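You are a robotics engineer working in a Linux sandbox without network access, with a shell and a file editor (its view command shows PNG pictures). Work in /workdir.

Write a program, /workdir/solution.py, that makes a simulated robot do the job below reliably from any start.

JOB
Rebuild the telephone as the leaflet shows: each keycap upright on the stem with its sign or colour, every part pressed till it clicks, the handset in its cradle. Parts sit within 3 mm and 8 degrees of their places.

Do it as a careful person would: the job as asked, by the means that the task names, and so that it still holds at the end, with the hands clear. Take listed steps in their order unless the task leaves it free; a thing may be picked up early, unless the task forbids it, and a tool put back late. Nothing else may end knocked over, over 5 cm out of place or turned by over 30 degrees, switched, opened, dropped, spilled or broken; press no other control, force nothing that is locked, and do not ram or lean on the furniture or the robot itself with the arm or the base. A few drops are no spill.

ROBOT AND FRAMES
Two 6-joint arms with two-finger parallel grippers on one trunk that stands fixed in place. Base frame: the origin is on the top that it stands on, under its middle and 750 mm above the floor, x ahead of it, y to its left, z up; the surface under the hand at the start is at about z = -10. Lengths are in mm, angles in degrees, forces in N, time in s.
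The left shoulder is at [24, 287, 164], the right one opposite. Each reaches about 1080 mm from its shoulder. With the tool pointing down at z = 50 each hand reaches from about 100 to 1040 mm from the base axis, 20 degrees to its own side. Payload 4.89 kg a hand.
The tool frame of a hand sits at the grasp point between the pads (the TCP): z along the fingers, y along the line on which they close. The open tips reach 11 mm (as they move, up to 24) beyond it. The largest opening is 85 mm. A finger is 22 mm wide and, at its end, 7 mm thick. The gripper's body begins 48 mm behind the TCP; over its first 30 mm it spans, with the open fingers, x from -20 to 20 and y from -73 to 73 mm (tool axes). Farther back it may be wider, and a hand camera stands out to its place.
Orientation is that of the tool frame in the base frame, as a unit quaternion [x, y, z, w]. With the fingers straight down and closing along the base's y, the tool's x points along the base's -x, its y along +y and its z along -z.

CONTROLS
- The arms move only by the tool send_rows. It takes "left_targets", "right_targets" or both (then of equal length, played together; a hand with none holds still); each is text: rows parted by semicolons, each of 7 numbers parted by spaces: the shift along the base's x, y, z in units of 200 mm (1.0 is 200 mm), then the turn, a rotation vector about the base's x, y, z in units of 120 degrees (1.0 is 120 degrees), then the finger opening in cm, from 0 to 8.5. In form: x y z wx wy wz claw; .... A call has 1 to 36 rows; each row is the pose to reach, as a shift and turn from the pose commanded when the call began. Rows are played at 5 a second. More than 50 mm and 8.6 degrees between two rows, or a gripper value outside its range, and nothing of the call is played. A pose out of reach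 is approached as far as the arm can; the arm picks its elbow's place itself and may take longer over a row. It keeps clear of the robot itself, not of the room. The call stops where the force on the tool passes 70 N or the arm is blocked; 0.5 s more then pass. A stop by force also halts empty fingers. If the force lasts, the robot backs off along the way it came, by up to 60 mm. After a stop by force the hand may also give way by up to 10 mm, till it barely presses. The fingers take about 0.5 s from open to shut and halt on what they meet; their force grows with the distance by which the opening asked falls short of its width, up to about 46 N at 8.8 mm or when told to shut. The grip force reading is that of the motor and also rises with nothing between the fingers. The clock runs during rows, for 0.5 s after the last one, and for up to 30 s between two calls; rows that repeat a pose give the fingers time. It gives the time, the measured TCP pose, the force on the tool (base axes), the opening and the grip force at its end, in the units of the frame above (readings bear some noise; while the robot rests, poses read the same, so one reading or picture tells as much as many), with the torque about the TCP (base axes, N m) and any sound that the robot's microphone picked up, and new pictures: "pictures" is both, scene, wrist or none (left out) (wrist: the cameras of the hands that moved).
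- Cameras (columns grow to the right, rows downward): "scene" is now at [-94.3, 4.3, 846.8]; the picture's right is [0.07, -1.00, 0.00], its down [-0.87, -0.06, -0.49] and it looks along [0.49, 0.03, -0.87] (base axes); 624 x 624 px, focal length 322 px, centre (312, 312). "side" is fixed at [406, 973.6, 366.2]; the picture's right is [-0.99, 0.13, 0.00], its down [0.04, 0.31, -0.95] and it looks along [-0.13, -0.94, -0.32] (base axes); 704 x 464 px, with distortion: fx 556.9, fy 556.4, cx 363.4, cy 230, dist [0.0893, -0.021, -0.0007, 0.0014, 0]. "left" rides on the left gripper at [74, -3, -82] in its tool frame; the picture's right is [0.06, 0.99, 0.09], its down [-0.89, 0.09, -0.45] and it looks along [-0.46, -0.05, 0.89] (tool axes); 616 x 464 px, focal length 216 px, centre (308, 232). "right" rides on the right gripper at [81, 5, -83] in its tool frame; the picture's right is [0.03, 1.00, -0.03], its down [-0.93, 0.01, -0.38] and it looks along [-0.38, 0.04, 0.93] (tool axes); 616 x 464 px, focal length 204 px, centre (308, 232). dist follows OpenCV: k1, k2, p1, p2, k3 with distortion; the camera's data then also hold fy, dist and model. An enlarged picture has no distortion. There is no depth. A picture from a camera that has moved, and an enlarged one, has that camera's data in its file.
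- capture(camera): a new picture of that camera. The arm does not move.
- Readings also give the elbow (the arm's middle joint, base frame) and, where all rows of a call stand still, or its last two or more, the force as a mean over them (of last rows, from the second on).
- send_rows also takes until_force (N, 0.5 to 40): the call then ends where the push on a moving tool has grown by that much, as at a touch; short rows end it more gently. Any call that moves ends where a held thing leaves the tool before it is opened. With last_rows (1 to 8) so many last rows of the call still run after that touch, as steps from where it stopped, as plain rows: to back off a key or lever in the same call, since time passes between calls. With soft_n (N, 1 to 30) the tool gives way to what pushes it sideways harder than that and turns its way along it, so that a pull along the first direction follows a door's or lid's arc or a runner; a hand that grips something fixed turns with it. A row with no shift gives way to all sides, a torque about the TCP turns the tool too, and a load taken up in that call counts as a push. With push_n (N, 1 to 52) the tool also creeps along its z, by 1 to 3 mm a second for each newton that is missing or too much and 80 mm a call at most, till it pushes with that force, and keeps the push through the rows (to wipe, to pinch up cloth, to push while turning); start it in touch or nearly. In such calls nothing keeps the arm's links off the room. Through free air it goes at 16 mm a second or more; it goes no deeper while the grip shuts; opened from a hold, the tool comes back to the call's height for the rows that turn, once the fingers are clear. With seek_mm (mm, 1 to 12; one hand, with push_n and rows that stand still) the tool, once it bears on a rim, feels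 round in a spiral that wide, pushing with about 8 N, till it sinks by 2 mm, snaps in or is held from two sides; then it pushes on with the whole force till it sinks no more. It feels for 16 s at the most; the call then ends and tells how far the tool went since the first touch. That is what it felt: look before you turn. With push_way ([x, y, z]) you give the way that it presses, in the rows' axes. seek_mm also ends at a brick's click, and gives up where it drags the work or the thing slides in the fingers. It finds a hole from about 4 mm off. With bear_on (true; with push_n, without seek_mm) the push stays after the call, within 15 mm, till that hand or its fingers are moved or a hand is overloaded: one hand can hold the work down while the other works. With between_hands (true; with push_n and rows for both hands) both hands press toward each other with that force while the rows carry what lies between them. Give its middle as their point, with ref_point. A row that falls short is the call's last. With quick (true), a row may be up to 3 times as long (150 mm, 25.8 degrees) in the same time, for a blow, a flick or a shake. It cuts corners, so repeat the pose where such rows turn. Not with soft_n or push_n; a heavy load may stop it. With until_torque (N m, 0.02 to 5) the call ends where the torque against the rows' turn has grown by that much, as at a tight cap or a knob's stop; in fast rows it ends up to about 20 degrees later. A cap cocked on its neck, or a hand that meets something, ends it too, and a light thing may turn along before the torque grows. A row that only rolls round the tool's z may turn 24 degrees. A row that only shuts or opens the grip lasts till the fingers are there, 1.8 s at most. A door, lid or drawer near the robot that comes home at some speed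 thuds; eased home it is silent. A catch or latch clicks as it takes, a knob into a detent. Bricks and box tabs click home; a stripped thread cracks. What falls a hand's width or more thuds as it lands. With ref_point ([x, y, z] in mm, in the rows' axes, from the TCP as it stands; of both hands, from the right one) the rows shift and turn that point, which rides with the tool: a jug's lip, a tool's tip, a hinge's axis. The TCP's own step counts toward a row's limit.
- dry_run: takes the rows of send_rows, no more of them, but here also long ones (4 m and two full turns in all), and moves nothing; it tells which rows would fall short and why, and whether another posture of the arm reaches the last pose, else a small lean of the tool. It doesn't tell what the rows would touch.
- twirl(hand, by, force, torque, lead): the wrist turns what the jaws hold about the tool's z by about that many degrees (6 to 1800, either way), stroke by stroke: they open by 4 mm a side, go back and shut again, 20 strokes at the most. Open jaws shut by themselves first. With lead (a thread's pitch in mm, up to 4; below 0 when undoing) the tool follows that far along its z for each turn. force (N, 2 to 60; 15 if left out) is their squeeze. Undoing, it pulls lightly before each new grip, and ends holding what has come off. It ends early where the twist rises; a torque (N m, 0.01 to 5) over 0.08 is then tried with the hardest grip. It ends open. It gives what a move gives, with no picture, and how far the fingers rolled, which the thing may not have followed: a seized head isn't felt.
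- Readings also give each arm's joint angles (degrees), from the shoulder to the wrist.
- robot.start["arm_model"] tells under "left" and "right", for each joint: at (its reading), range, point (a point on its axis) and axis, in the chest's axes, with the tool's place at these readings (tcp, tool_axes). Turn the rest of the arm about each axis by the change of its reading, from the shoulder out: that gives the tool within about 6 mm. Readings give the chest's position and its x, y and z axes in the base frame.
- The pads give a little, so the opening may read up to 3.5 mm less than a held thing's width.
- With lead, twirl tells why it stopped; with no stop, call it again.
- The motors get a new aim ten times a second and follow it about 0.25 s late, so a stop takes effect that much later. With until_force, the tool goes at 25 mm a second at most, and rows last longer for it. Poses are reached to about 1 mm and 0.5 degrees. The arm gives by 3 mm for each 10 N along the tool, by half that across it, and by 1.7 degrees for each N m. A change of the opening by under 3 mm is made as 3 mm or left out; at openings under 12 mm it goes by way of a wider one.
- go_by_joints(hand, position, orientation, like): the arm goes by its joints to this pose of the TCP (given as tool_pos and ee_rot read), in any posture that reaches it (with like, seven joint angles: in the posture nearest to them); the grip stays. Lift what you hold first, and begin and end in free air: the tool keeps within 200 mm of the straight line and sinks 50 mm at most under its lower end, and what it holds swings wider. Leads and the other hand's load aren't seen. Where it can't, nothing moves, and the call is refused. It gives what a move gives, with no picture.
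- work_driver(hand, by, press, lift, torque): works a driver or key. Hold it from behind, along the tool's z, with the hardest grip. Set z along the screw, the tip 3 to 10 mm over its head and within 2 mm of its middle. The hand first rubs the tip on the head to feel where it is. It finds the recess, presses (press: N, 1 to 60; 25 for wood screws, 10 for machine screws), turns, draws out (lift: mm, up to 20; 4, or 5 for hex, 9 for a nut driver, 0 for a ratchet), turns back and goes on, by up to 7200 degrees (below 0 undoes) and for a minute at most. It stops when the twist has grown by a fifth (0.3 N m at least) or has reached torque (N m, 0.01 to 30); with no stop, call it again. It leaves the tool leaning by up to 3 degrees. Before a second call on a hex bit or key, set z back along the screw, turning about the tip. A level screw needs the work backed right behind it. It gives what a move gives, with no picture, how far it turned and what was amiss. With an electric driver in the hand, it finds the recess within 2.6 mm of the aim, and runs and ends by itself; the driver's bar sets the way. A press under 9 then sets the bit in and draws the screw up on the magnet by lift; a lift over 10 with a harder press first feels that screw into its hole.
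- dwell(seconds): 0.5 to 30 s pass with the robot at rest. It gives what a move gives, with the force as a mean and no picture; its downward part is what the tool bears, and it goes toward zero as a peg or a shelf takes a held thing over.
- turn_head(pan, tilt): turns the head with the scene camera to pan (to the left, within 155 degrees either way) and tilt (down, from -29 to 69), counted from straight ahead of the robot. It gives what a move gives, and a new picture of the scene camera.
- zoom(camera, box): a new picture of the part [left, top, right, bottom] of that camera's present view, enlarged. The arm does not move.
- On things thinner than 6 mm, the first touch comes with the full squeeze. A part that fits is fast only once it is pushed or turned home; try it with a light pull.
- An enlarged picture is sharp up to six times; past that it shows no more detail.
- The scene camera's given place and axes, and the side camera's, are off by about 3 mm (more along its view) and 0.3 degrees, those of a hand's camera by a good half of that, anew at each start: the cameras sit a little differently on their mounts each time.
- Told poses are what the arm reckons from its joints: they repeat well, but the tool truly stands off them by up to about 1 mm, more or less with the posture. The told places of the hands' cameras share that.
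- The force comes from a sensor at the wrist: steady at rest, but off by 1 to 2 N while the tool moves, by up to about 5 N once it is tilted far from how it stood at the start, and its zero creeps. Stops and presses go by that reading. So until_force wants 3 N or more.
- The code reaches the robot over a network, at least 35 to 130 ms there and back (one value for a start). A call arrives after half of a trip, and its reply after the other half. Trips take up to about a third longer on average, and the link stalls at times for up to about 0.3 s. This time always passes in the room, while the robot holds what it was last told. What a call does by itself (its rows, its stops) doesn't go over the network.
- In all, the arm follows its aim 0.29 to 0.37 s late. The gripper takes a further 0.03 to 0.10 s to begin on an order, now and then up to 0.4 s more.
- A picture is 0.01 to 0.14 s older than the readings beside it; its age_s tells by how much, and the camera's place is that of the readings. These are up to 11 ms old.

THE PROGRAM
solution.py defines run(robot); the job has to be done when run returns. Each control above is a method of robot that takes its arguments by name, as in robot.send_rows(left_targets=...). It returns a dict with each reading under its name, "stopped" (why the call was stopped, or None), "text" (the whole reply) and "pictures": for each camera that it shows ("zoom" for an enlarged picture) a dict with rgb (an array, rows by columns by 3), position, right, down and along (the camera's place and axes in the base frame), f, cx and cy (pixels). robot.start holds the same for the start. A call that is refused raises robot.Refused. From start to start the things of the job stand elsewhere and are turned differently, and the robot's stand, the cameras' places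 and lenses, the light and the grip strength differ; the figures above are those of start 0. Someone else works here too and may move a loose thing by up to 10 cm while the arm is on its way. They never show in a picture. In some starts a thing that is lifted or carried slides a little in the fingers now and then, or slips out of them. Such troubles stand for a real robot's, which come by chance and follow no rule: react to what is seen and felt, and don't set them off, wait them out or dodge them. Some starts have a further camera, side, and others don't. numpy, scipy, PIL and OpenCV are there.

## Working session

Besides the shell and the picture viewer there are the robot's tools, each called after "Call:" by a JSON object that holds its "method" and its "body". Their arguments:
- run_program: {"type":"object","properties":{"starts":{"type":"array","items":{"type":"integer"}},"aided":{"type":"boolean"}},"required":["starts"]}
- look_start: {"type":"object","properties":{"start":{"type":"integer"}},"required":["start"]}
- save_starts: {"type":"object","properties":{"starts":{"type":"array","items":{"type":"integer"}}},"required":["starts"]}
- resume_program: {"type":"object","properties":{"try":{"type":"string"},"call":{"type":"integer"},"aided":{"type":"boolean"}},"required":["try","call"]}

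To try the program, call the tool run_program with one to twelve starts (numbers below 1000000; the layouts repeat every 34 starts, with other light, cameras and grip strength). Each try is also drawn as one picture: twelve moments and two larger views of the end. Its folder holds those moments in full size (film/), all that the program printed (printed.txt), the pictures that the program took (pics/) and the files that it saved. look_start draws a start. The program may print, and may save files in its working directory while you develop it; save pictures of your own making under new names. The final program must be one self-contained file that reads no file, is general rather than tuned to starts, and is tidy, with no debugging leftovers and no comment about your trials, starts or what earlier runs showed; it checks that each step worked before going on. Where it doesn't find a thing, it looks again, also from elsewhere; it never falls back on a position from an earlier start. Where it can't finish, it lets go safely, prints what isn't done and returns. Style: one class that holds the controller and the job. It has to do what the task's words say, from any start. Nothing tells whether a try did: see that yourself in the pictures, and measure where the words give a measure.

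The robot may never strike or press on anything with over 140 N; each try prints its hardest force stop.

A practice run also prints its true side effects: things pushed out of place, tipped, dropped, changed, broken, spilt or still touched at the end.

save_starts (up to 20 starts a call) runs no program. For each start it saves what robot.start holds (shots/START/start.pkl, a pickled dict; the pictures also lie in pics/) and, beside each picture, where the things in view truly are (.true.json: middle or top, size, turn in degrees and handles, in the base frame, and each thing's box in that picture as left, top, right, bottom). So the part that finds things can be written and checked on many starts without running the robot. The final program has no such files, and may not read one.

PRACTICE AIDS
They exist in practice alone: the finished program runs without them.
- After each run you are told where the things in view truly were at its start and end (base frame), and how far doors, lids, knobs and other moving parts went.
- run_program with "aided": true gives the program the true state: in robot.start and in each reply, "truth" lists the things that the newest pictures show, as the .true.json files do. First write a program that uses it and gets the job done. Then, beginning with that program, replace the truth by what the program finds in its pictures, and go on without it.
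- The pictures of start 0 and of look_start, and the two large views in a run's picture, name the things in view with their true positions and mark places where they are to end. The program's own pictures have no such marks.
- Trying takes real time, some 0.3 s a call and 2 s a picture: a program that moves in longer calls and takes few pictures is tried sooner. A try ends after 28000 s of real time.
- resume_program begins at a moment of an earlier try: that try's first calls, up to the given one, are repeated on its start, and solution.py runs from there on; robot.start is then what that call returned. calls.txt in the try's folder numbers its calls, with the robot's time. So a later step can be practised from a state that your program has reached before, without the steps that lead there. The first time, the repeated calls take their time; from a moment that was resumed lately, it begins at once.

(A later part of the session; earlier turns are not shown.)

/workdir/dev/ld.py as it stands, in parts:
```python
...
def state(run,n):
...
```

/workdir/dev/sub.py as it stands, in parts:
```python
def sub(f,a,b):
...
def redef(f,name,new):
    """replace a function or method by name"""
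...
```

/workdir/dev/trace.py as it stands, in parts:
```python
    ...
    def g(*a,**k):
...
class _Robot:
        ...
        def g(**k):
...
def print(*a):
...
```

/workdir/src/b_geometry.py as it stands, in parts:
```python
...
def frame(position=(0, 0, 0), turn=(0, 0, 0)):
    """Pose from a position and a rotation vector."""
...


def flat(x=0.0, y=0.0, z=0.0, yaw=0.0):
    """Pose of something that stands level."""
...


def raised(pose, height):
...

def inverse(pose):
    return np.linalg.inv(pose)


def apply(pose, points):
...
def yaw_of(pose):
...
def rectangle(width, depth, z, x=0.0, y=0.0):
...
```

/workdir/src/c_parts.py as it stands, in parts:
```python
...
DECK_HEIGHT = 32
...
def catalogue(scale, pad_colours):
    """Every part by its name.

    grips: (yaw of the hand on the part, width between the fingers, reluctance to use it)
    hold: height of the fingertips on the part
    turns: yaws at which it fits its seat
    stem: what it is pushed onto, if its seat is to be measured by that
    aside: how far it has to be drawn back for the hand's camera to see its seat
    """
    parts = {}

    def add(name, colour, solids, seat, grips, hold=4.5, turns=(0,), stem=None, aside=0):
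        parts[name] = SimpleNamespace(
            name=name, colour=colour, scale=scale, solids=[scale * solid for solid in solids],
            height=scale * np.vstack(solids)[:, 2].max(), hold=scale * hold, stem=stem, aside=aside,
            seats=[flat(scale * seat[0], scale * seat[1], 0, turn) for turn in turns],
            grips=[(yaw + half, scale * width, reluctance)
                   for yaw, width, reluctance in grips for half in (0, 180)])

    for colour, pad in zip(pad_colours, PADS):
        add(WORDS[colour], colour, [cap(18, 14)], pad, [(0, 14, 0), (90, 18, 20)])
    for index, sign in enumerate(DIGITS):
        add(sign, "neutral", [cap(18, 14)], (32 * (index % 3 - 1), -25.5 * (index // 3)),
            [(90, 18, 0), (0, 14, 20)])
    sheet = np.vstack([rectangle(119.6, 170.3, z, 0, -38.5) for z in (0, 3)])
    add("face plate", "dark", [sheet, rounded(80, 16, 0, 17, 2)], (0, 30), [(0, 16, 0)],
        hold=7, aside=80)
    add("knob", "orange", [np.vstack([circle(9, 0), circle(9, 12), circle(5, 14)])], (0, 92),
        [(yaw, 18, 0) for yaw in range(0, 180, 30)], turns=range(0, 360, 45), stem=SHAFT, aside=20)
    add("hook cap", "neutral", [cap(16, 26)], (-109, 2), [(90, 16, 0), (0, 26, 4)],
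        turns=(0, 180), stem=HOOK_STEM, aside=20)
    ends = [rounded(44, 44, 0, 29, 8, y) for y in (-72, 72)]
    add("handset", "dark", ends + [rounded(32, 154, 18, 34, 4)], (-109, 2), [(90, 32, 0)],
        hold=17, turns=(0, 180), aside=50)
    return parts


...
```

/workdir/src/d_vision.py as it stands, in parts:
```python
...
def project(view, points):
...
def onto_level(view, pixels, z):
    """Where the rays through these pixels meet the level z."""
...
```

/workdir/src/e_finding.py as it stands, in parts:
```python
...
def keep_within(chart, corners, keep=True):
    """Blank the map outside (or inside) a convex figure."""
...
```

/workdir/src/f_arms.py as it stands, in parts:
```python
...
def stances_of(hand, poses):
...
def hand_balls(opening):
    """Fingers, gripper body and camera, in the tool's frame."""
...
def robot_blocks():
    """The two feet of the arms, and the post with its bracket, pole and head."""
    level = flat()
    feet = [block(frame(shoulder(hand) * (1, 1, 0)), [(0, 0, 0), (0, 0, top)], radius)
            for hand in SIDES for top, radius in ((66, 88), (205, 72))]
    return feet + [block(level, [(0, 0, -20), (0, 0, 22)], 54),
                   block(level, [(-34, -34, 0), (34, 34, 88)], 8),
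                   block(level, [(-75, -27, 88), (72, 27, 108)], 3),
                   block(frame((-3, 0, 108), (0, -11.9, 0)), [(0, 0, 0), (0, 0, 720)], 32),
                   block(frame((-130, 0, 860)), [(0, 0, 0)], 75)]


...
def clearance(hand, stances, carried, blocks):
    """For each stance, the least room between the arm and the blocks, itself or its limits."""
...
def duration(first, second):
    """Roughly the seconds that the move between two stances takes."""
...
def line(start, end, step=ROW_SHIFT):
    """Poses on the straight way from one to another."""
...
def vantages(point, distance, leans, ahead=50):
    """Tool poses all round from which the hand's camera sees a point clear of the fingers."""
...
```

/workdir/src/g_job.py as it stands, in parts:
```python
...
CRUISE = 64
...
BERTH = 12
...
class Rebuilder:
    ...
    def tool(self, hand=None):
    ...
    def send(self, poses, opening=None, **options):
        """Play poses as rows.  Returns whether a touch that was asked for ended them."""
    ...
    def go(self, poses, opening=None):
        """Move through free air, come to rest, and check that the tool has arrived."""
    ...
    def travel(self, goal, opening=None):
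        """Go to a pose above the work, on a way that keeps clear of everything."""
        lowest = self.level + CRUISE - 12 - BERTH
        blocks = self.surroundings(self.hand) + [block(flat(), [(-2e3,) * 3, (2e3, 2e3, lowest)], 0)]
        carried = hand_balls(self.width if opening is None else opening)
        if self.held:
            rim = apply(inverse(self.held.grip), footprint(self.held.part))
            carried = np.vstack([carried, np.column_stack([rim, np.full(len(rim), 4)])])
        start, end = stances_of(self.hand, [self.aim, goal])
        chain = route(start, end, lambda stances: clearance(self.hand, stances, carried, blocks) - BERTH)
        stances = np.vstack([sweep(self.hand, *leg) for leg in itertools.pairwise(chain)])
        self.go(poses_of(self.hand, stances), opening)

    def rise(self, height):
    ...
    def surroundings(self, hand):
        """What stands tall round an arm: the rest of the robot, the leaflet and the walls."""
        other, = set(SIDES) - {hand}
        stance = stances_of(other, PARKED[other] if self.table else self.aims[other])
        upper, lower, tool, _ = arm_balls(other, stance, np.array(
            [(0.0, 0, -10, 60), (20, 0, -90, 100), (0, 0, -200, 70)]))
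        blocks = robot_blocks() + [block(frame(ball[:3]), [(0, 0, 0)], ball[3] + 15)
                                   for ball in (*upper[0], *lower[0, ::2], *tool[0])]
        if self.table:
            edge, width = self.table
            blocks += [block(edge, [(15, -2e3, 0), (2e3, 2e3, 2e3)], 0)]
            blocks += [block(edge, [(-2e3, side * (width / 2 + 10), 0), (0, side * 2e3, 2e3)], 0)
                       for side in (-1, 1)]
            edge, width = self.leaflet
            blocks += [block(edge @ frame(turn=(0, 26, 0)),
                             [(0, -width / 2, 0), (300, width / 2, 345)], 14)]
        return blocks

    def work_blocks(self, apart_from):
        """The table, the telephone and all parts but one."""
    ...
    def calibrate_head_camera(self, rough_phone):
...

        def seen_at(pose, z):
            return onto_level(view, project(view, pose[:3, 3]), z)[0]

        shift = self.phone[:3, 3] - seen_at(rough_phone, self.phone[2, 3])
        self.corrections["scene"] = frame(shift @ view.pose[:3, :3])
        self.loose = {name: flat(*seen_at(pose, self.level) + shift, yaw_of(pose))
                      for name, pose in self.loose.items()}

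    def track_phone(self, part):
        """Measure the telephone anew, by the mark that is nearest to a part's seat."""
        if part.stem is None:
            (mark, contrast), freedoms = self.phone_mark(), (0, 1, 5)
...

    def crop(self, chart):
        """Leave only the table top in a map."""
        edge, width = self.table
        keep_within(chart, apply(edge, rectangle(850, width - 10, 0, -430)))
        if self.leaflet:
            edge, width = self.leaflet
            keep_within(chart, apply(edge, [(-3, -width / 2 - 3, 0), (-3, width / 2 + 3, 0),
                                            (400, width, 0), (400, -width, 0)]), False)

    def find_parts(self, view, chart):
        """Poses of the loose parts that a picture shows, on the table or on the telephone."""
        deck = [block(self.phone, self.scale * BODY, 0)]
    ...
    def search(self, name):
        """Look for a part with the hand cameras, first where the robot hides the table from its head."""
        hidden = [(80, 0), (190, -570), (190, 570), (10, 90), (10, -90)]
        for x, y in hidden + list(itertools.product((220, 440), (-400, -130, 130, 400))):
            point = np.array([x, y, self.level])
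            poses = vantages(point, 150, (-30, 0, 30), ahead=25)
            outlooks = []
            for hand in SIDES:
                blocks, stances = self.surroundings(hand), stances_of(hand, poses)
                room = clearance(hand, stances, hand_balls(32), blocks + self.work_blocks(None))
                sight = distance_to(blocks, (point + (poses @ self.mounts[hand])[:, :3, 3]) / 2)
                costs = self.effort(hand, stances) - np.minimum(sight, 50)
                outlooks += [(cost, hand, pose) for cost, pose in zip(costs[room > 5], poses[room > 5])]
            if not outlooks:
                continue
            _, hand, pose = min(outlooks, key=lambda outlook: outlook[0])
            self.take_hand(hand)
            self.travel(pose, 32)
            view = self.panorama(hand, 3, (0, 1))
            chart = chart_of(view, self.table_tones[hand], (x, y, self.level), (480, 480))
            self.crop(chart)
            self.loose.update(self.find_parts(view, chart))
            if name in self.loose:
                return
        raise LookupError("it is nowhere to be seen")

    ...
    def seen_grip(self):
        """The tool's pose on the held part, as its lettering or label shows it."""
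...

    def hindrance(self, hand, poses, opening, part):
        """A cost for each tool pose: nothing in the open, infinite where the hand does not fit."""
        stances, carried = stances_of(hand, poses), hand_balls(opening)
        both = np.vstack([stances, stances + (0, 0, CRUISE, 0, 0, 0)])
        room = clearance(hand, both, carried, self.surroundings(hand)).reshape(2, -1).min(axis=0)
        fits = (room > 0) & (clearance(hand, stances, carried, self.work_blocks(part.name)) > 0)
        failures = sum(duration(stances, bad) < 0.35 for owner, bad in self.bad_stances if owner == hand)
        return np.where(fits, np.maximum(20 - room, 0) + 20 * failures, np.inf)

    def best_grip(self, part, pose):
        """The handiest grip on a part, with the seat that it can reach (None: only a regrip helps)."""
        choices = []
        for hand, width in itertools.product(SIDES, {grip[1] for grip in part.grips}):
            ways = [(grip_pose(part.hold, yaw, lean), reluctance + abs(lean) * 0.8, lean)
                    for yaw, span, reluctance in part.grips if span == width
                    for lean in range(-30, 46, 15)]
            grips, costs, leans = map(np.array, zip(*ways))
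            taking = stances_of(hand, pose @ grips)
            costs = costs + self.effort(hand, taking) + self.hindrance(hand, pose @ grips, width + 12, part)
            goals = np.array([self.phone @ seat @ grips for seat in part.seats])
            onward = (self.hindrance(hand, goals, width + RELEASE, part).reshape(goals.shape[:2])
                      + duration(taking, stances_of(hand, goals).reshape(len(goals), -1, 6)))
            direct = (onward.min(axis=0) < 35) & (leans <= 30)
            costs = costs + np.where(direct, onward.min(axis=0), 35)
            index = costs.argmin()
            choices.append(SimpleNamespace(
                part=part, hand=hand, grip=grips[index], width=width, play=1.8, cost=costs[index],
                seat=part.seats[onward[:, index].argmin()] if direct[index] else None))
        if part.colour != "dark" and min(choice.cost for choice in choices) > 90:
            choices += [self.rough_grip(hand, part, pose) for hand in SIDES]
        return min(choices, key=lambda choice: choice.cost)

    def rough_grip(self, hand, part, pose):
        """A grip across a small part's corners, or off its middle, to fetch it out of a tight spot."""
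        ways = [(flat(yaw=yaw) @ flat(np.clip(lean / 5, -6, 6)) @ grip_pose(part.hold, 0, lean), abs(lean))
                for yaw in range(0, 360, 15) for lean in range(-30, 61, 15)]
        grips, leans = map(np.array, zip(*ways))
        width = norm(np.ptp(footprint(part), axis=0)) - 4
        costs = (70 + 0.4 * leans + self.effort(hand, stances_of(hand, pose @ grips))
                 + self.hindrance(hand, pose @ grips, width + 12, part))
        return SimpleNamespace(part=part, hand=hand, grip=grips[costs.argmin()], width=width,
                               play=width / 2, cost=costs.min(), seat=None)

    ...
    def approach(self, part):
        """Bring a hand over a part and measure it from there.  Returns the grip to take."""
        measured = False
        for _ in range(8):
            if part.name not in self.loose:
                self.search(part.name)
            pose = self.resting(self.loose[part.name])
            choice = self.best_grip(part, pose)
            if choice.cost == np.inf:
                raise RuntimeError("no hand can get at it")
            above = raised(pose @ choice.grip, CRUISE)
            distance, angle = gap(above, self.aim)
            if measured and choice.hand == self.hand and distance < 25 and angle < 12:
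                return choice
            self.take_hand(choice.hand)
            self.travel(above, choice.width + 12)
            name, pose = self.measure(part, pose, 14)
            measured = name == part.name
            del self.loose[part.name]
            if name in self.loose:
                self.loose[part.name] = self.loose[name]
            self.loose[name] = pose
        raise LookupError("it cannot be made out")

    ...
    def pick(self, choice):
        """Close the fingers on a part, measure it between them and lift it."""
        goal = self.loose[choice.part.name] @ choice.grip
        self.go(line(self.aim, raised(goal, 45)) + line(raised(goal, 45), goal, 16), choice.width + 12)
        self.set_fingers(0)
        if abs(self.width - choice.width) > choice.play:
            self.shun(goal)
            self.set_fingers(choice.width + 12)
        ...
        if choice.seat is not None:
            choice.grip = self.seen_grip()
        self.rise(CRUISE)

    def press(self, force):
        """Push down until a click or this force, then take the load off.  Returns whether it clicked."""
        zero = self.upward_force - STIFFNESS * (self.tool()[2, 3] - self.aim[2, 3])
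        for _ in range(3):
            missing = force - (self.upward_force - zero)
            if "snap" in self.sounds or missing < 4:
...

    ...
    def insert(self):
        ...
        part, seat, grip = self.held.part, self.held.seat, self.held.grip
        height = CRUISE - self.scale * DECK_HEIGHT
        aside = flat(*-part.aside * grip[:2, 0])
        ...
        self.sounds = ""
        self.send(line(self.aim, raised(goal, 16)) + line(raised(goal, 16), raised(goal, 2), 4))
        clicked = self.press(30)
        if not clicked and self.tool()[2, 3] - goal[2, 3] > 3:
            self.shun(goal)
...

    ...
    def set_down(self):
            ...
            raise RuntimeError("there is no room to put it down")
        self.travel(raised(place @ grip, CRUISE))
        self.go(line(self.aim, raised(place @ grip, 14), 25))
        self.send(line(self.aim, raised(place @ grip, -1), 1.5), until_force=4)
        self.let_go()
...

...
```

View /workdir/tmp/m.png

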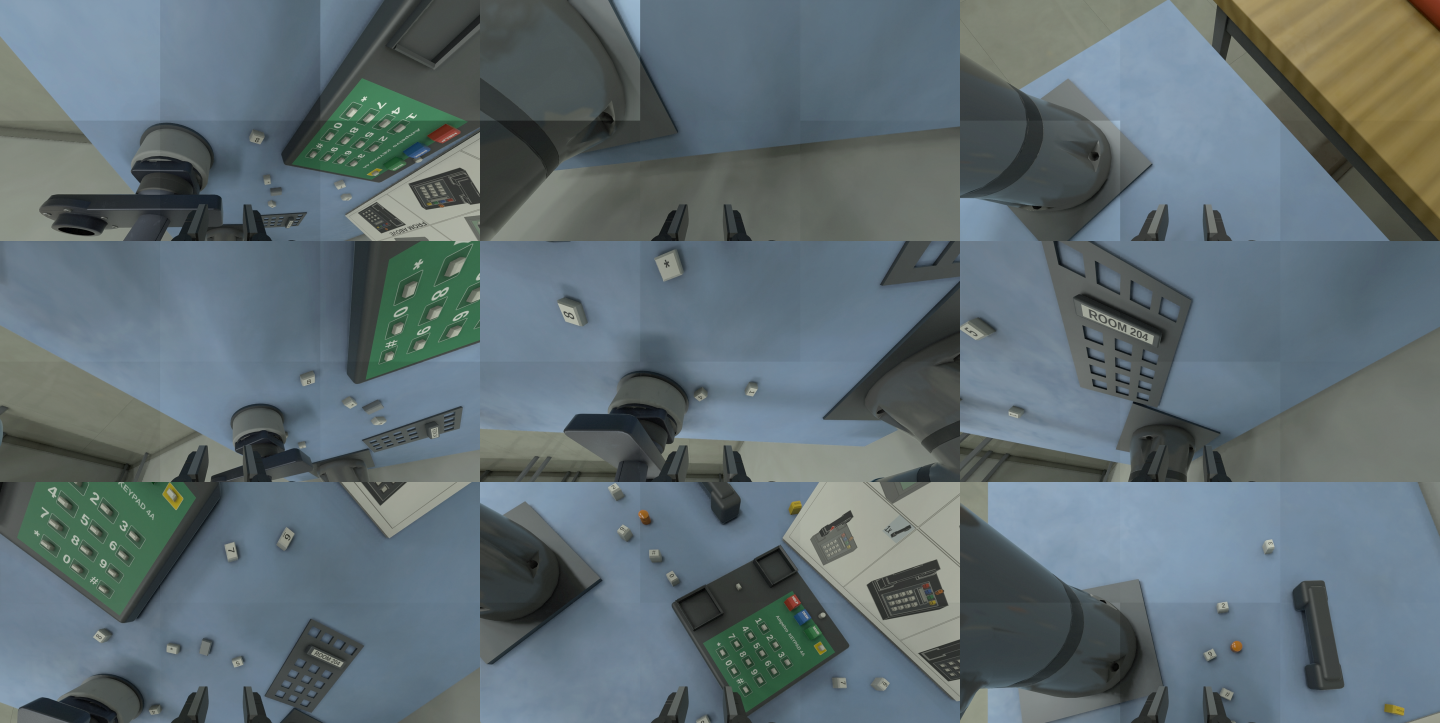

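```bash
cd /workdir && python - <<'E_'
exec(open('dev/sub.py').read())
sub(B,'''def inverse(pose):''','''def backed(poses, height):
    """Tool poses drawn back along the fingers until they are this much higher."""
    poses = np.array(poses)
    poses[..., :3, 3] += poses[..., :3, 2] * height / poses[..., 2:3, 2]
    return poses


def inverse(pose):''')
sub(F,'''[(0, 0, 0), (0, 0, top)], radius)
            for hand in SIDES for top, radius in ((66, 88), (205, 72))]''','''[(0, 0, 42), (0, 0, top)], radius)
            for hand in SIDES for top, radius in ((42, 100), (205, 72))]''')
sub(C,'''    aside: how far it has to be drawn back for the hand's camera to see its seat
''','''    aside: how far it has to be drawn back for the hand's camera to see its seat
    sag: how much lower it may hang if it turns in the fingers
''')
sub(C,"stem=None, aside=0):","stem=None, aside=0, sag=0):")
sub(C,"stem=stem, aside=aside,","stem=stem, aside=aside, sag=sag,")
sub(C,"hold=7, aside=80)","hold=7, aside=80, sag=30)")
sub(C,"aside=50)","aside=50, sag=40)")
sub(G,"lowest = self.level + CRUISE - 12 - BERTH","lowest = self.level + CRUISE - 12 - BERTH + (self.held.part.sag if self.held else 0)")
sub(G,"(300, width / 2, 345)], 14)]","(300, width / 2, 345)], 5)]")
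redef(G,'hindrance','''
    def hindrance(self, hand, poses, opening, part, lift=raised):
        """A cost for each tool pose: nothing in the open, infinite where the hand does not fit."""
        stances, carried = stances_of(hand, poses), hand_balls(opening)
        way_in = stances_of(hand, [lift(poses, height) for height in (0, CRUISE / 2, CRUISE)])
        room = clearance(hand, way_in, carried, self.surroundings(hand)).reshape(3, -1).min(axis=0)
        fits = (room > 0) & (clearance(hand, stances, carried, self.work_blocks(part.name)) > 0)
        failures = sum(duration(stances, bad) < 0.35 for owner, bad in self.bad_stances if owner == hand)
        return np.where(fits, np.maximum(20 - room, 0) + 20 * failures, np.inf)
''')
sub(G,"        choices = []\n","        choices, lift = [], raised if part.sag else backed\n")
sub(G,"self.hindrance(hand, pose @ grips, width + 12, part)\n            goals","self.hindrance(hand, pose @ grips, width + 12, part, lift)\n            goals")
sub(G,"width=width, play=1.8, cost","width=width, play=1.8, lift=lift, cost")
sub(G,"self.hindrance(hand, pose @ grips, width + 12, part))","self.hindrance(hand, pose @ grips, width + 12, part, backed))")
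sub(G,"play=width / 2, cost","play=width / 2, lift=backed, cost")
sub(G,"above = raised(pose @ choice.grip, CRUISE)","above = choice.lift(pose @ choice.grip, CRUISE)")
sub(G,"        self.go(line(self.aim, raised(goal, 45)) + line(raised(goal, 45), goal, 16), choice.width + 12)","        above = choice.lift(goal, 45)\n        self.go(line(self.aim, above) + line(above, goal, 16), choice.width + 12)")
sub(G,'''            choice.grip = self.seen_grip()
        self.rise(CRUISE)''','''            choice.grip = self.seen_grip()
        self.send(line(self.aim, choice.lift(self.aim, CRUISE + choice.part.sag), 25))''')
sub(G,"height = CRUISE - self.scale * DECK_HEIGHT","height = CRUISE + part.sag - self.scale * DECK_HEIGHT")
sub(G,'''        self.send(line(self.aim, raised(goal, 16)) + line(raised(goal, 16), raised(goal, 2), 4))
        clicked = self.press(30)
''','''        above = raised(goal, height - 8)
        self.send(line(self.aim, above) + line(above, raised(goal, 1), 5), until_force=5)
        clicked = self.tool()[2, 3] - goal[2, 3] < 15 and self.press(30)
''')
sub(G,"for _ in range(3):\n            missing","for _ in range(4):\n            missing")
sub(G,'''        self.travel(raised(place @ grip, CRUISE))
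        self.go(line(self.aim, raised(place @ grip, 14), 25))
        self.send(line(self.aim, raised(place @ grip, -1), 1.5), until_force=4)''','''        self.travel(raised(place @ grip, CRUISE + part.sag))
        self.go(line(self.aim, raised(place @ grip, 14 + part.sag), 25))
        self.send(line(self.aim, raised(place @ grip, -1), 3), until_force=12 if part.sag else 5)''')
redef(G,'crop','''
    def crop(self, chart):
        """Leave only the table top in a map, without what the leaflet covers."""
        edge, width = self.table
        keep_within(chart, apply(edge, rectangle(850, width - 10, 0, -430)))
        if self.leaflet:
            edge, width = self.leaflet
            face = apply(edge @ frame(turn=(0, -62, 0)), rectangle(345, width + 4, 0, 170))
            rays = face - chart.eye
            keep_within(chart, chart.eye + rays * (self.level - chart.eye[2]) / np.minimum(rays[:, 2:], -30), False)
''')
sub(G,'''        def seen_at(pose, z):
            return onto_level(view, project(view, pose[:3, 3]), z)[0]

        shift = self.phone[:3, 3] - seen_at(rough_phone, self.phone[2, 3])
        self.corrections["scene"] = frame(shift @ view.pose[:3, :3])
        self.loose = {name: flat(*seen_at(pose, self.level) + shift, yaw_of(pose))
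                      for name, pose in self.loose.items()}
''','''        def seen_at(pose, z):
            return onto_level(view, project(view, pose[:3, 3]), z)[0]

        def amended(pose):
            return flat(*seen_at(pose, self.level) + shift, yaw_of(pose))

        shift = self.phone[:3, 3] - seen_at(rough_phone, self.phone[2, 3])
        self.corrections["scene"] = frame(shift @ view.pose[:3, :3])
        self.loose = {name: amended(pose) for name, pose in self.loose.items()}
        self.leaflet = amended(self.leaflet[0]), self.leaflet[1]
''')
sub(G,'''        hidden = [(80, 0), (190, -570), (190, 570), (10, 90), (10, -90)]
''','''        edge, width = self.leaflet
        hidden = [(80, 0), (190, -570), (190, 570), (10, 90), (10, -90)]
        hidden += [apply(edge, (40, side * (width / 2 + 50), 0))[:2] for side in (-1, 1)]
''')
sub(G,"vantages(point, 150, (-30, 0, 30), ahead=25)","vantages(point, 150, (10, 30), ahead=25)")
E_
python - <<'E'
exec(open('/workdir/dev/ld.py').read())
b=state('015_start0',172); b.bad_stances=[]; c=b.best_grip(b.parts['2'],b.loose['2']); print(c.hand,c.cost,c.width,c.seat is None,stances_of(c.hand,b.loose['2']@c.grip))
b=state('015_start5',176); print(b.leaflet[0][:3,3],yaw_of(b.leaflet[0]),b.leaflet[1])
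b.loose={}
t=time.time()
for name,cs in (('foot',[(60+112*np.cos(a),420+112*np.sin(a)) for a in np.radians((-110,-80,-50,-20,10,40,70))]),('post',[(76*np.cos(a),76*np.sin(a)) for a in np.radians((-85,-60,-30,0))]),('leaf',[apply(b.leaflet[0],p)[:2] for p in [(-20,-100,0),(0,b.leaflet[1]/2+20,0),(40,b.leaflet[1]/2+20,0),(80,b.leaflet[1]/2+20,0)]])):
    for c in cs: print(name,np.round(c),[ '%s%.0f'%((g:=b.best_grip(b.parts['2'],flat(*c,b.level,yaw))).hand[0],g.cost) for yaw in (0,45,90,135)])
print((time.time()-t)/60)
E
```

```text
Traceback (most recent call last):
  File "<stdin>", line 2, in <module>
  File "<string>", line 1098, in best_grip
AttributeError: 'types.SimpleNamespace' object has no attribute 'sag'
```

```bash
cd /workdir && ls && wc -l src/*.py && cat build.sh && cat src/a_head.py src/b_geometry.py src/c_parts.py
```

```text
build.sh
dev
pics
runs
shots
solution.py
src
start0
tmp
   23 src/a_head.py
   87 src/b_geometry.py
   71 src/c_parts.py
   21 src/cz_signs.py
  113 src/d_vision.py
  255 src/e_finding.py
  187 src/f_arms.py
  558 src/g_job.py
 1315 total
#!/bin/bash
# build.sh [extra dev files]  -> solution.py
cd /workdir; cat src/*.py "$@" > solution.py; python -c "import ast;ast.parse(open('solution.py').read())"
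"""Rebuild the bedside telephone in the order of its leaflet.

The head camera maps the table.  One arm works at a time while the other stands upright out of
the way.  Each hand camera is calibrated on the telephone's circuit board, and then measures every
part before the grip, in the fingers and on its seat.  Lengths are in mm, angles in degrees, and a
pose is a 4 x 4 matrix in the base frame.
"""
import base64
import itertools
import zlib
from collections import Counter
from types import SimpleNamespace

import cv2
import numpy as np
from scipy import ndimage
from scipy.optimize import least_squares
from scipy.sparse.csgraph import dijkstra
from scipy.spatial.transform import Rotation

WARMER, GREENER, LIGHTER = np.eye(3)
SURE = 0.8


# ---------------------------------------------------------------------------------- poses

def frame(position=(0, 0, 0), turn=(0, 0, 0)):
    """Pose from a position and a rotation vector."""
    pose = np.eye(4)
    pose[:3, :3] = cv2.Rodrigues(np.radians(np.array(turn, float)))[0]
    pose[:3, 3] = position
    return pose


def flat(x=0.0, y=0.0, z=0.0, yaw=0.0):
    """Pose of something that stands level."""
    return frame((x, y, z), (0, 0, yaw))


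def raised(pose, height):
    return flat(z=height) @ pose


def backed(poses, height):
    """Tool poses drawn back along the fingers until they are this much higher."""
    poses = np.array(poses)
    poses[..., :3, 3] += poses[..., :3, 2] * height / poses[..., 2:3, 2]
    return poses


def inverse(pose):
    return np.linalg.inv(pose)


def apply(pose, points):
    return np.asarray(points, float) @ pose[:3, :3].T + pose[:3, 3]


def turn_of(pose):
    return Rotation.from_matrix(pose[..., :3, :3]).as_rotvec(degrees=True)


def yaw_of(pose):
    return np.degrees(np.arctan2(pose[1, 0], pose[0, 0]))


def wrap(angle):
    return (angle + 180) % 360 - 180


def norm(vectors):
    return np.linalg.norm(vectors, axis=-1)


def gap(first, second):
    """Distance and angle between two poses."""
    return norm(first[:3, 3] - second[:3, 3]), norm(turn_of(inverse(first) @ second))


def nudge(pose, freedoms, amounts):
    """Move a pose along (0, 1, 2) and about (3, 4, 5) its own axes."""
    step = np.zeros(6)
    step[list(freedoms)] = amounts
    return pose @ frame(step[:3], step[3:])


def rectangle(width, depth, z, x=0.0, y=0.0):
    return np.array([(x + i * width / 2, y + j * depth / 2, z)
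                     for i, j in ((-1, -1), (1, -1), (1, 1), (-1, 1))])


def circle(radius, z, count=24):
    angles = np.arange(count) * 2 * np.pi / count
    return np.column_stack([radius * np.cos(angles), radius * np.sin(angles), np.full(count, z)])


def cap(width, depth):
    """Corners of a keycap: a block with a bevelled top."""
    return np.vstack([rectangle(width, depth, 0), rectangle(width, depth, 9.5),
                      rectangle(width - 2.4, depth - 2.4, 13)])


def rounded(width, depth, bottom, top, radius, y=0.0):
    """Points on a block with rounded edges."""
    ball = np.vstack([circle(radius * np.cos(a), radius * np.sin(a), 12)
                      for a in np.radians(np.arange(-80, 81, 20))])
    core = np.vstack([rectangle(width - 2 * radius, depth - 2 * radius, z, 0, y)
                      for z in (bottom + radius, top - radius)])
    return (core[:, None] + ball).reshape(-1, 3)


# ---------------------------------------------------------------------------------- the telephone
# Nominal shapes; the common scale is measured at the start.  The telephone's frame lies on its
# deck at the stem of key 2, with x along a row of keys and y toward the coloured row.  A part's
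# frame lies under its middle and is turned like the telephone's when the part is seated.

DECK_HEIGHT = 32
BODY = np.vstack([rectangle(210, 215, z, -37, 2) for z in (-DECK_HEIGHT, 0)])
RIMS = [np.vstack([rectangle(56, 56, z, -109, y) for z in (0, 8)]) for y in (-70, 74)]
BOARD = rectangle(120.4, 171.9, 0, 0, -8.25)
LABEL = rectangle(66.3, 10.4, 17.1)
HOOK_STEM = np.vstack([rectangle(8, 5, 0), rectangle(8, 5, 4.8), rectangle(6, 3, 6)])
SHAFT = np.vstack([circle(4, 0), circle(4, 4.8), circle(3, 6)])
PADS = [(x, 60, 0) for x in (-42, -14, 14, 42)]
WORDS = {"red": "HELP", "blue": "DESK", "green": "MAID", "yellow": "FOOD"}
DIGITS = "123456789*0#"
STEPS = [list(WORDS.values()), list(DIGITS[:6]), list(DIGITS[6:]), ["face plate"],
         ["knob", "hook cap"], ["handset"]]

# Warmth and greenness of the pads, counted from the table's own.
HUES = {"red": (1.15, -0.4), "blue": (-0.75, 0), "green": (0.13, 0.5), "yellow": (1.55, 0.45),
        "neutral": (0.3, 0)}
FAMILIES = {"red": "warm", "yellow": "warm", "orange": "warm", "blue": "blue", "green": "green",
            "neutral": "neutral"}


def catalogue(scale, pad_colours):
    """Every part by its name.

    grips: (yaw of the hand on the part, width between the fingers, reluctance to use it)
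    hold: height of the fingertips on the part
    turns: yaws at which it fits its seat
    stem: what it is pushed onto, if its seat is to be measured by that
    aside: how far it has to be drawn back for the hand's camera to see its seat
    sag: how much lower it may hang if it turns in the fingers
    """
    parts = {}

    def add(name, colour, solids, seat, grips, hold=4.5, turns=(0,), stem=None, aside=0, sag=0):
        parts[name] = SimpleNamespace(
            name=name, colour=colour, scale=scale, solids=[scale * solid for solid in solids],
            height=scale * np.vstack(solids)[:, 2].max(), hold=scale * hold, stem=stem, aside=aside, sag=sag,
            seats=[flat(scale * seat[0], scale * seat[1], 0, turn) for turn in turns],
            grips=[(yaw + half, scale * width, reluctance)
                   for yaw, width, reluctance in grips for half in (0, 180)])

    for colour, pad in zip(pad_colours, PADS):
        add(WORDS[colour], colour, [cap(18, 14)], pad, [(0, 14, 0), (90, 18, 20)])
    for index, sign in enumerate(DIGITS):
        add(sign, "neutral", [cap(18, 14)], (32 * (index % 3 - 1), -25.5 * (index // 3)),
            [(90, 18, 0), (0, 14, 20)])
    sheet = np.vstack([rectangle(119.6, 170.3, z, 0, -38.5) for z in (0, 3)])
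    add("face plate", "dark", [sheet, rounded(80, 16, 0, 17, 2)], (0, 30), [(0, 16, 0)],
        hold=7, aside=80, sag=30)
    add("knob", "orange", [np.vstack([circle(9, 0), circle(9, 12), circle(5, 14)])], (0, 92),
        [(yaw, 18, 0) for yaw in range(0, 180, 30)], turns=range(0, 360, 45), stem=SHAFT, aside=20)
    add("hook cap", "neutral", [cap(16, 26)], (-109, 2), [(90, 16, 0), (0, 26, 4)],
        turns=(0, 180), stem=HOOK_STEM, aside=20)
    ends = [rounded(44, 44, 0, 29, 8, y) for y in (-72, 72)]
    add("handset", "dark", ends + [rounded(32, 154, 18, 34, 4)], (-109, 2), [(90, 32, 0)],
        hold=17, turns=(0, 180), aside=50, sag=40)
    return parts


def footprint(part):
    """Points all over the ground that a part covers."""
    corners = np.vstack(part.solids)
    xs, ys = (np.linspace(low, high, int((high - low) / 20) + 2)
              for low, high in zip(corners.min(axis=0)[:2], corners.max(axis=0)))
    return np.array([(x, y, 0) for x in xs for y in ys])
```

```bash
cd /workdir && cat src/f_arms.py
```

```text
# ---------------------------------------------------------------------------------- the arms
# A stance is (heading, reach, height of the tool, pitch, tilt, roll).  Each entry belongs to one
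# or two joints, so a straight line between two stances is a move that the arm can follow.
# The arms are modelled as balls (x, y, z, radius), everything else as rounded blocks.

SIDES = {"left": 1, "right": -1}
UPPER_ARM, FOREARM, WRIST_LINK, WRIST_OFFSET, HAND_LENGTH, FINGERTIP = 425, 392, 100, 134, 242, 23.6
DOWN = frame(turn=(0, 180, 0))
PARKED = {hand: flat(-74, 175 * side, 705, -90 * side) @ DOWN for hand, side in SIDES.items()}
STIFFNESS = 2.9
ROW_SHIFT, ROW_TURN = 45, 8.3
STANCE_SPEEDS = np.array([22, 220, 220, 35, 35, 40])


def shoulder(hand):
    return np.array([60.0, 420 * SIDES[hand], 164])


def stances_of(hand, poses):
    poses = np.reshape(poses, (-1, 4, 4))
    x, y, _ = (poses[:, :3, 3] - HAND_LENGTH * poses[:, :3, 2] - shoulder(hand)).T
    reach = np.sqrt(np.maximum(x * x + y * y - WRIST_OFFSET ** 2, 1))
    heading = np.arctan2(y, x) + SIDES[hand] * np.arctan2(WRIST_OFFSET, reach)
    wrist = (Rotation.from_euler("z", -heading[:, None])
             * Rotation.from_matrix((poses @ DOWN)[:, :3, :3]))
    return np.column_stack([np.degrees(heading), reach, poses[:, 2, 3],
                            wrist.as_euler("YXZ", degrees=True)])


def poses_of(hand, stances):
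    swing = Rotation.from_euler("z", stances[:, :1], degrees=True)
    poses = np.tile(np.eye(4), (len(stances), 1, 1))
    poses[:, :3, :3] = (swing * Rotation.from_euler("YXZ", stances[:, 3:], degrees=True)).as_matrix()
    poses = poses @ DOWN
    wrist = swing.apply(stances[:, 1:2] * (1, 0, 0) - (0, WRIST_OFFSET * SIDES[hand], 0))
    poses[:, :3, 3] = shoulder(hand) + wrist + HAND_LENGTH * poses[:, :3, 2]
    poses[:, 2, 3] = stances[:, 2]
    return poses


def hand_balls(opening):
    """Fingers, gripper body and camera, in the tool's frame."""
    half = opening / 2
    finger = [(x, half + 3.8, z, 3.9) for x in (-7.5, 0, 7.5) for z in (20, 13, 6, -1)]
    finger += [(x, half + out, z, radius) for x in (-9, 9)
               for out, z, radius in ((9, -14, 10), (22, -27, 13), (34, -46, 16))]
    finger += [(0, 52, -68, 23), (0, 22, -62, 26), (-42, 14, -98, 22), (78, 14, -100, 28)]
    body = [(0, 0, z, 42) for z in (-105, -135, -165, -200, -235, -262)]
    return np.vstack([finger, np.multiply(finger, (1, -1, 1, 1)), body])


def arm_balls(hand, stances, carried):
    """Balls of the upper arm, the forearm and what the tool carries; and the joints' reserve."""
    poses = poses_of(hand, stances)
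    pitch = np.radians(stances[:, 3])
    wrist = stances[:, 1] + 1j * (poses[:, 2, 3] - HAND_LENGTH * poses[:, 2, 2] - shoulder(hand)[2])
    cuff = wrist - WRIST_LINK * np.exp(-1j * pitch)
    span = abs(cuff)
    cosine = (UPPER_ARM ** 2 + span ** 2 - FOREARM ** 2) / (2 * UPPER_ARM * span)
    elbow = UPPER_ARM * cuff / span * np.exp(1j * np.arccos(np.clip(cosine, -1, 1)))

    def link(start, start_offset, end, end_offset, radius, count):
        upright = np.linspace(start, end, count, axis=1)
        inward = SIDES[hand] * np.linspace(start_offset, end_offset, count)
        level = (upright.real - 1j * inward) * np.exp(1j * np.radians(stances[:, :1]))
        return (np.stack([level.real, level.imag, upright.imag, np.zeros(level.shape)], axis=2)
                + (*shoulder(hand), radius))

    upper = link(0 * elbow, 138, elbow, 138, 66, 8)
    lower = np.hstack([link(elbow, 70, elbow, 10, 66, 2), link(elbow, 7, cuff, 7, 52, 9),
                       link(cuff, 50, cuff, WRIST_OFFSET, 50, 3),
                       link(cuff, WRIST_OFFSET, wrist, WRIST_OFFSET, 48, 3)])
    tool = np.tile(carried, (len(poses), 1, 1))
    tool[..., :3] = carried[:, :3] @ poses[:, :3, :3].transpose(0, 2, 1) + poses[:, None, :3, 3]
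    reserve = np.min([800 - span, span - 140, stances[:, 1] - 60, 171 - abs(stances[:, 5]),
                      165 - abs(stances[:, 0])], axis=0)
    return upper, lower, tool, reserve


def block(pose, corners, margin):
    """The block that holds these corners, grown by a margin."""
    low, high = np.min(corners, axis=0), np.max(corners, axis=0)
    return inverse(pose @ frame((low + high) / 2)), (high - low) / 2, margin


def robot_blocks():
    """The two feet of the arms, and the post with its bracket, pole and head."""
    level = flat()
    feet = [block(frame(shoulder(hand) * (1, 1, 0)), [(0, 0, 42), (0, 0, top)], radius)
            for hand in SIDES for top, radius in ((42, 100), (205, 72))]
    return feet + [block(level, [(0, 0, -20), (0, 0, 22)], 54),
                   block(level, [(-34, -34, 0), (34, 34, 88)], 8),
                   block(level, [(-75, -27, 88), (72, 27, 108)], 3),
                   block(frame((-3, 0, 108), (0, -11.9, 0)), [(0, 0, 0), (0, 0, 720)], 32),
                   block(frame((-130, 0, 860)), [(0, 0, 0)], 75)]


def distance_to(blocks, points):
    nearest = np.full(np.shape(points)[:-1], np.inf)
    for into, half, margin in blocks:
        beyond = abs(apply(into, points)) - half
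        distance = norm(np.maximum(beyond, 0)) + np.minimum(beyond.max(axis=-1), 0)
        nearest = np.minimum(nearest, distance - margin)
    return nearest


def clearance(hand, stances, carried, blocks):
    """For each stance, the least room between the arm and the blocks, itself or its limits."""
    upper, lower, tool, reserve = arm_balls(hand, stances, carried)
    balls = np.hstack([upper[:, 3:], lower, tool])
    outer = (distance_to(blocks, balls[..., :3]) - balls[..., 3]).min(axis=1)
    own = norm(tool[:, :, None, :3] - upper[:, None, :, :3]) - tool[..., 3:] - upper[:, None, :, 3]
    return np.min([outer, own.min(axis=(1, 2)) - 15, reserve], axis=0)


def duration(first, second):
    """Roughly the seconds that the move between two stances takes."""
    return norm((first - second) / STANCE_SPEEDS)


def sweep(hand, start, end):
    """Stances from one to another, each within a row's length of the one before."""
    poses = poses_of(hand, np.linspace(start, end, 21))
    shift = norm(np.diff(poses[:, :3, 3], axis=0)).max() / ROW_SHIFT
    turn = norm(turn_of(inverse(poses[:-1]) @ poses[1:])).max() / ROW_TURN
    return np.linspace(start, end, int(20 * max(shift, turn)) + 2)[1:]


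def line(start, end, step=ROW_SHIFT):
    """Poses on the straight way from one to another."""
    shift, turn = end[:3, 3] - start[:3, 3], turn_of(inverse(start) @ end)
    count = int(max(norm(shift) / step, norm(turn) / ROW_TURN)) + 1
    return [frame(shift * share) @ start @ frame(turn=turn * share)
            for share in np.arange(1, count + 1) / count]


def route(start, goal, room):
    """The quickest chain of stances from start to goal on which room(stances) stays positive.

    Near an end that lacks room itself, the way may lack as much.
    """
    ends = np.array([start, goal])
    lacks = 2 - room(ends)

    def spare(stances):
        excused = lacks - 15 * np.maximum(duration(stances[:, None], ends) - 0.5, 0)
        return room(stances) + excused.max(axis=1, initial=0)

    def is_free(first, second):
        return spare(np.linspace(first, second, int(12 * duration(first, second)) + 3)).min() > 0

    if is_free(start, goal):
        return [start, goal]
    random = np.random.default_rng(0)
    shares = np.clip(random.uniform(-0.4, 1.4, (400, 3)), 0, 1)[:, [0, 0, 0, 1, 1, 2]]
    detours = random.uniform((-20, -250, 0, 0, 0, 0), (20, 250, 350, 0, 0, 0), (400, 6))
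    nodes = start + shares * (goal - start) + detours * random.uniform(0, 1, (400, 1))
    nodes = np.vstack([start, goal, nodes[spare(nodes) > 2]])
    costs = duration(nodes[:, None], nodes) + 0.3
    for _ in range(600):
        before = dijkstra(costs, indices=1, return_predecessors=True)[1]
        if before[0] < 0:
            break
        chain = [0]
        while chain[-1] != 1:
            chain.append(before[chain[-1]])
        shut = [leg for leg in itertools.pairwise(chain) if not is_free(*nodes[list(leg)])]
        if not shut:
            return nodes[chain]
        for first, second in shut:
            costs[first, second] = costs[second, first] = np.inf
    raise RuntimeError("there is no free way")


def grip_pose(hold, yaw, lean):
    """The tool's pose on a part.  It leans about the line on which the fingers close."""
    sine, cosine = abs(np.sin(np.radians(lean))), np.cos(np.radians(lean))
    pivot = hold + max(11 * sine - 2, 0) + 10 * cosine
    return flat(0, 0, pivot, yaw) @ frame(turn=(0, lean, 0)) @ DOWN @ flat(z=10 - FINGERTIP)


def vantages(point, distance, leans, ahead=50):
    """Tool poses all round from which the hand's camera sees a point clear of the fingers."""
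    return np.array([flat(*point, yaw) @ frame(turn=(0, lean, 0)) @ DOWN @ flat(-ahead, 0, -distance)
                     for yaw in range(0, 360, 15) for lean in leans])
```

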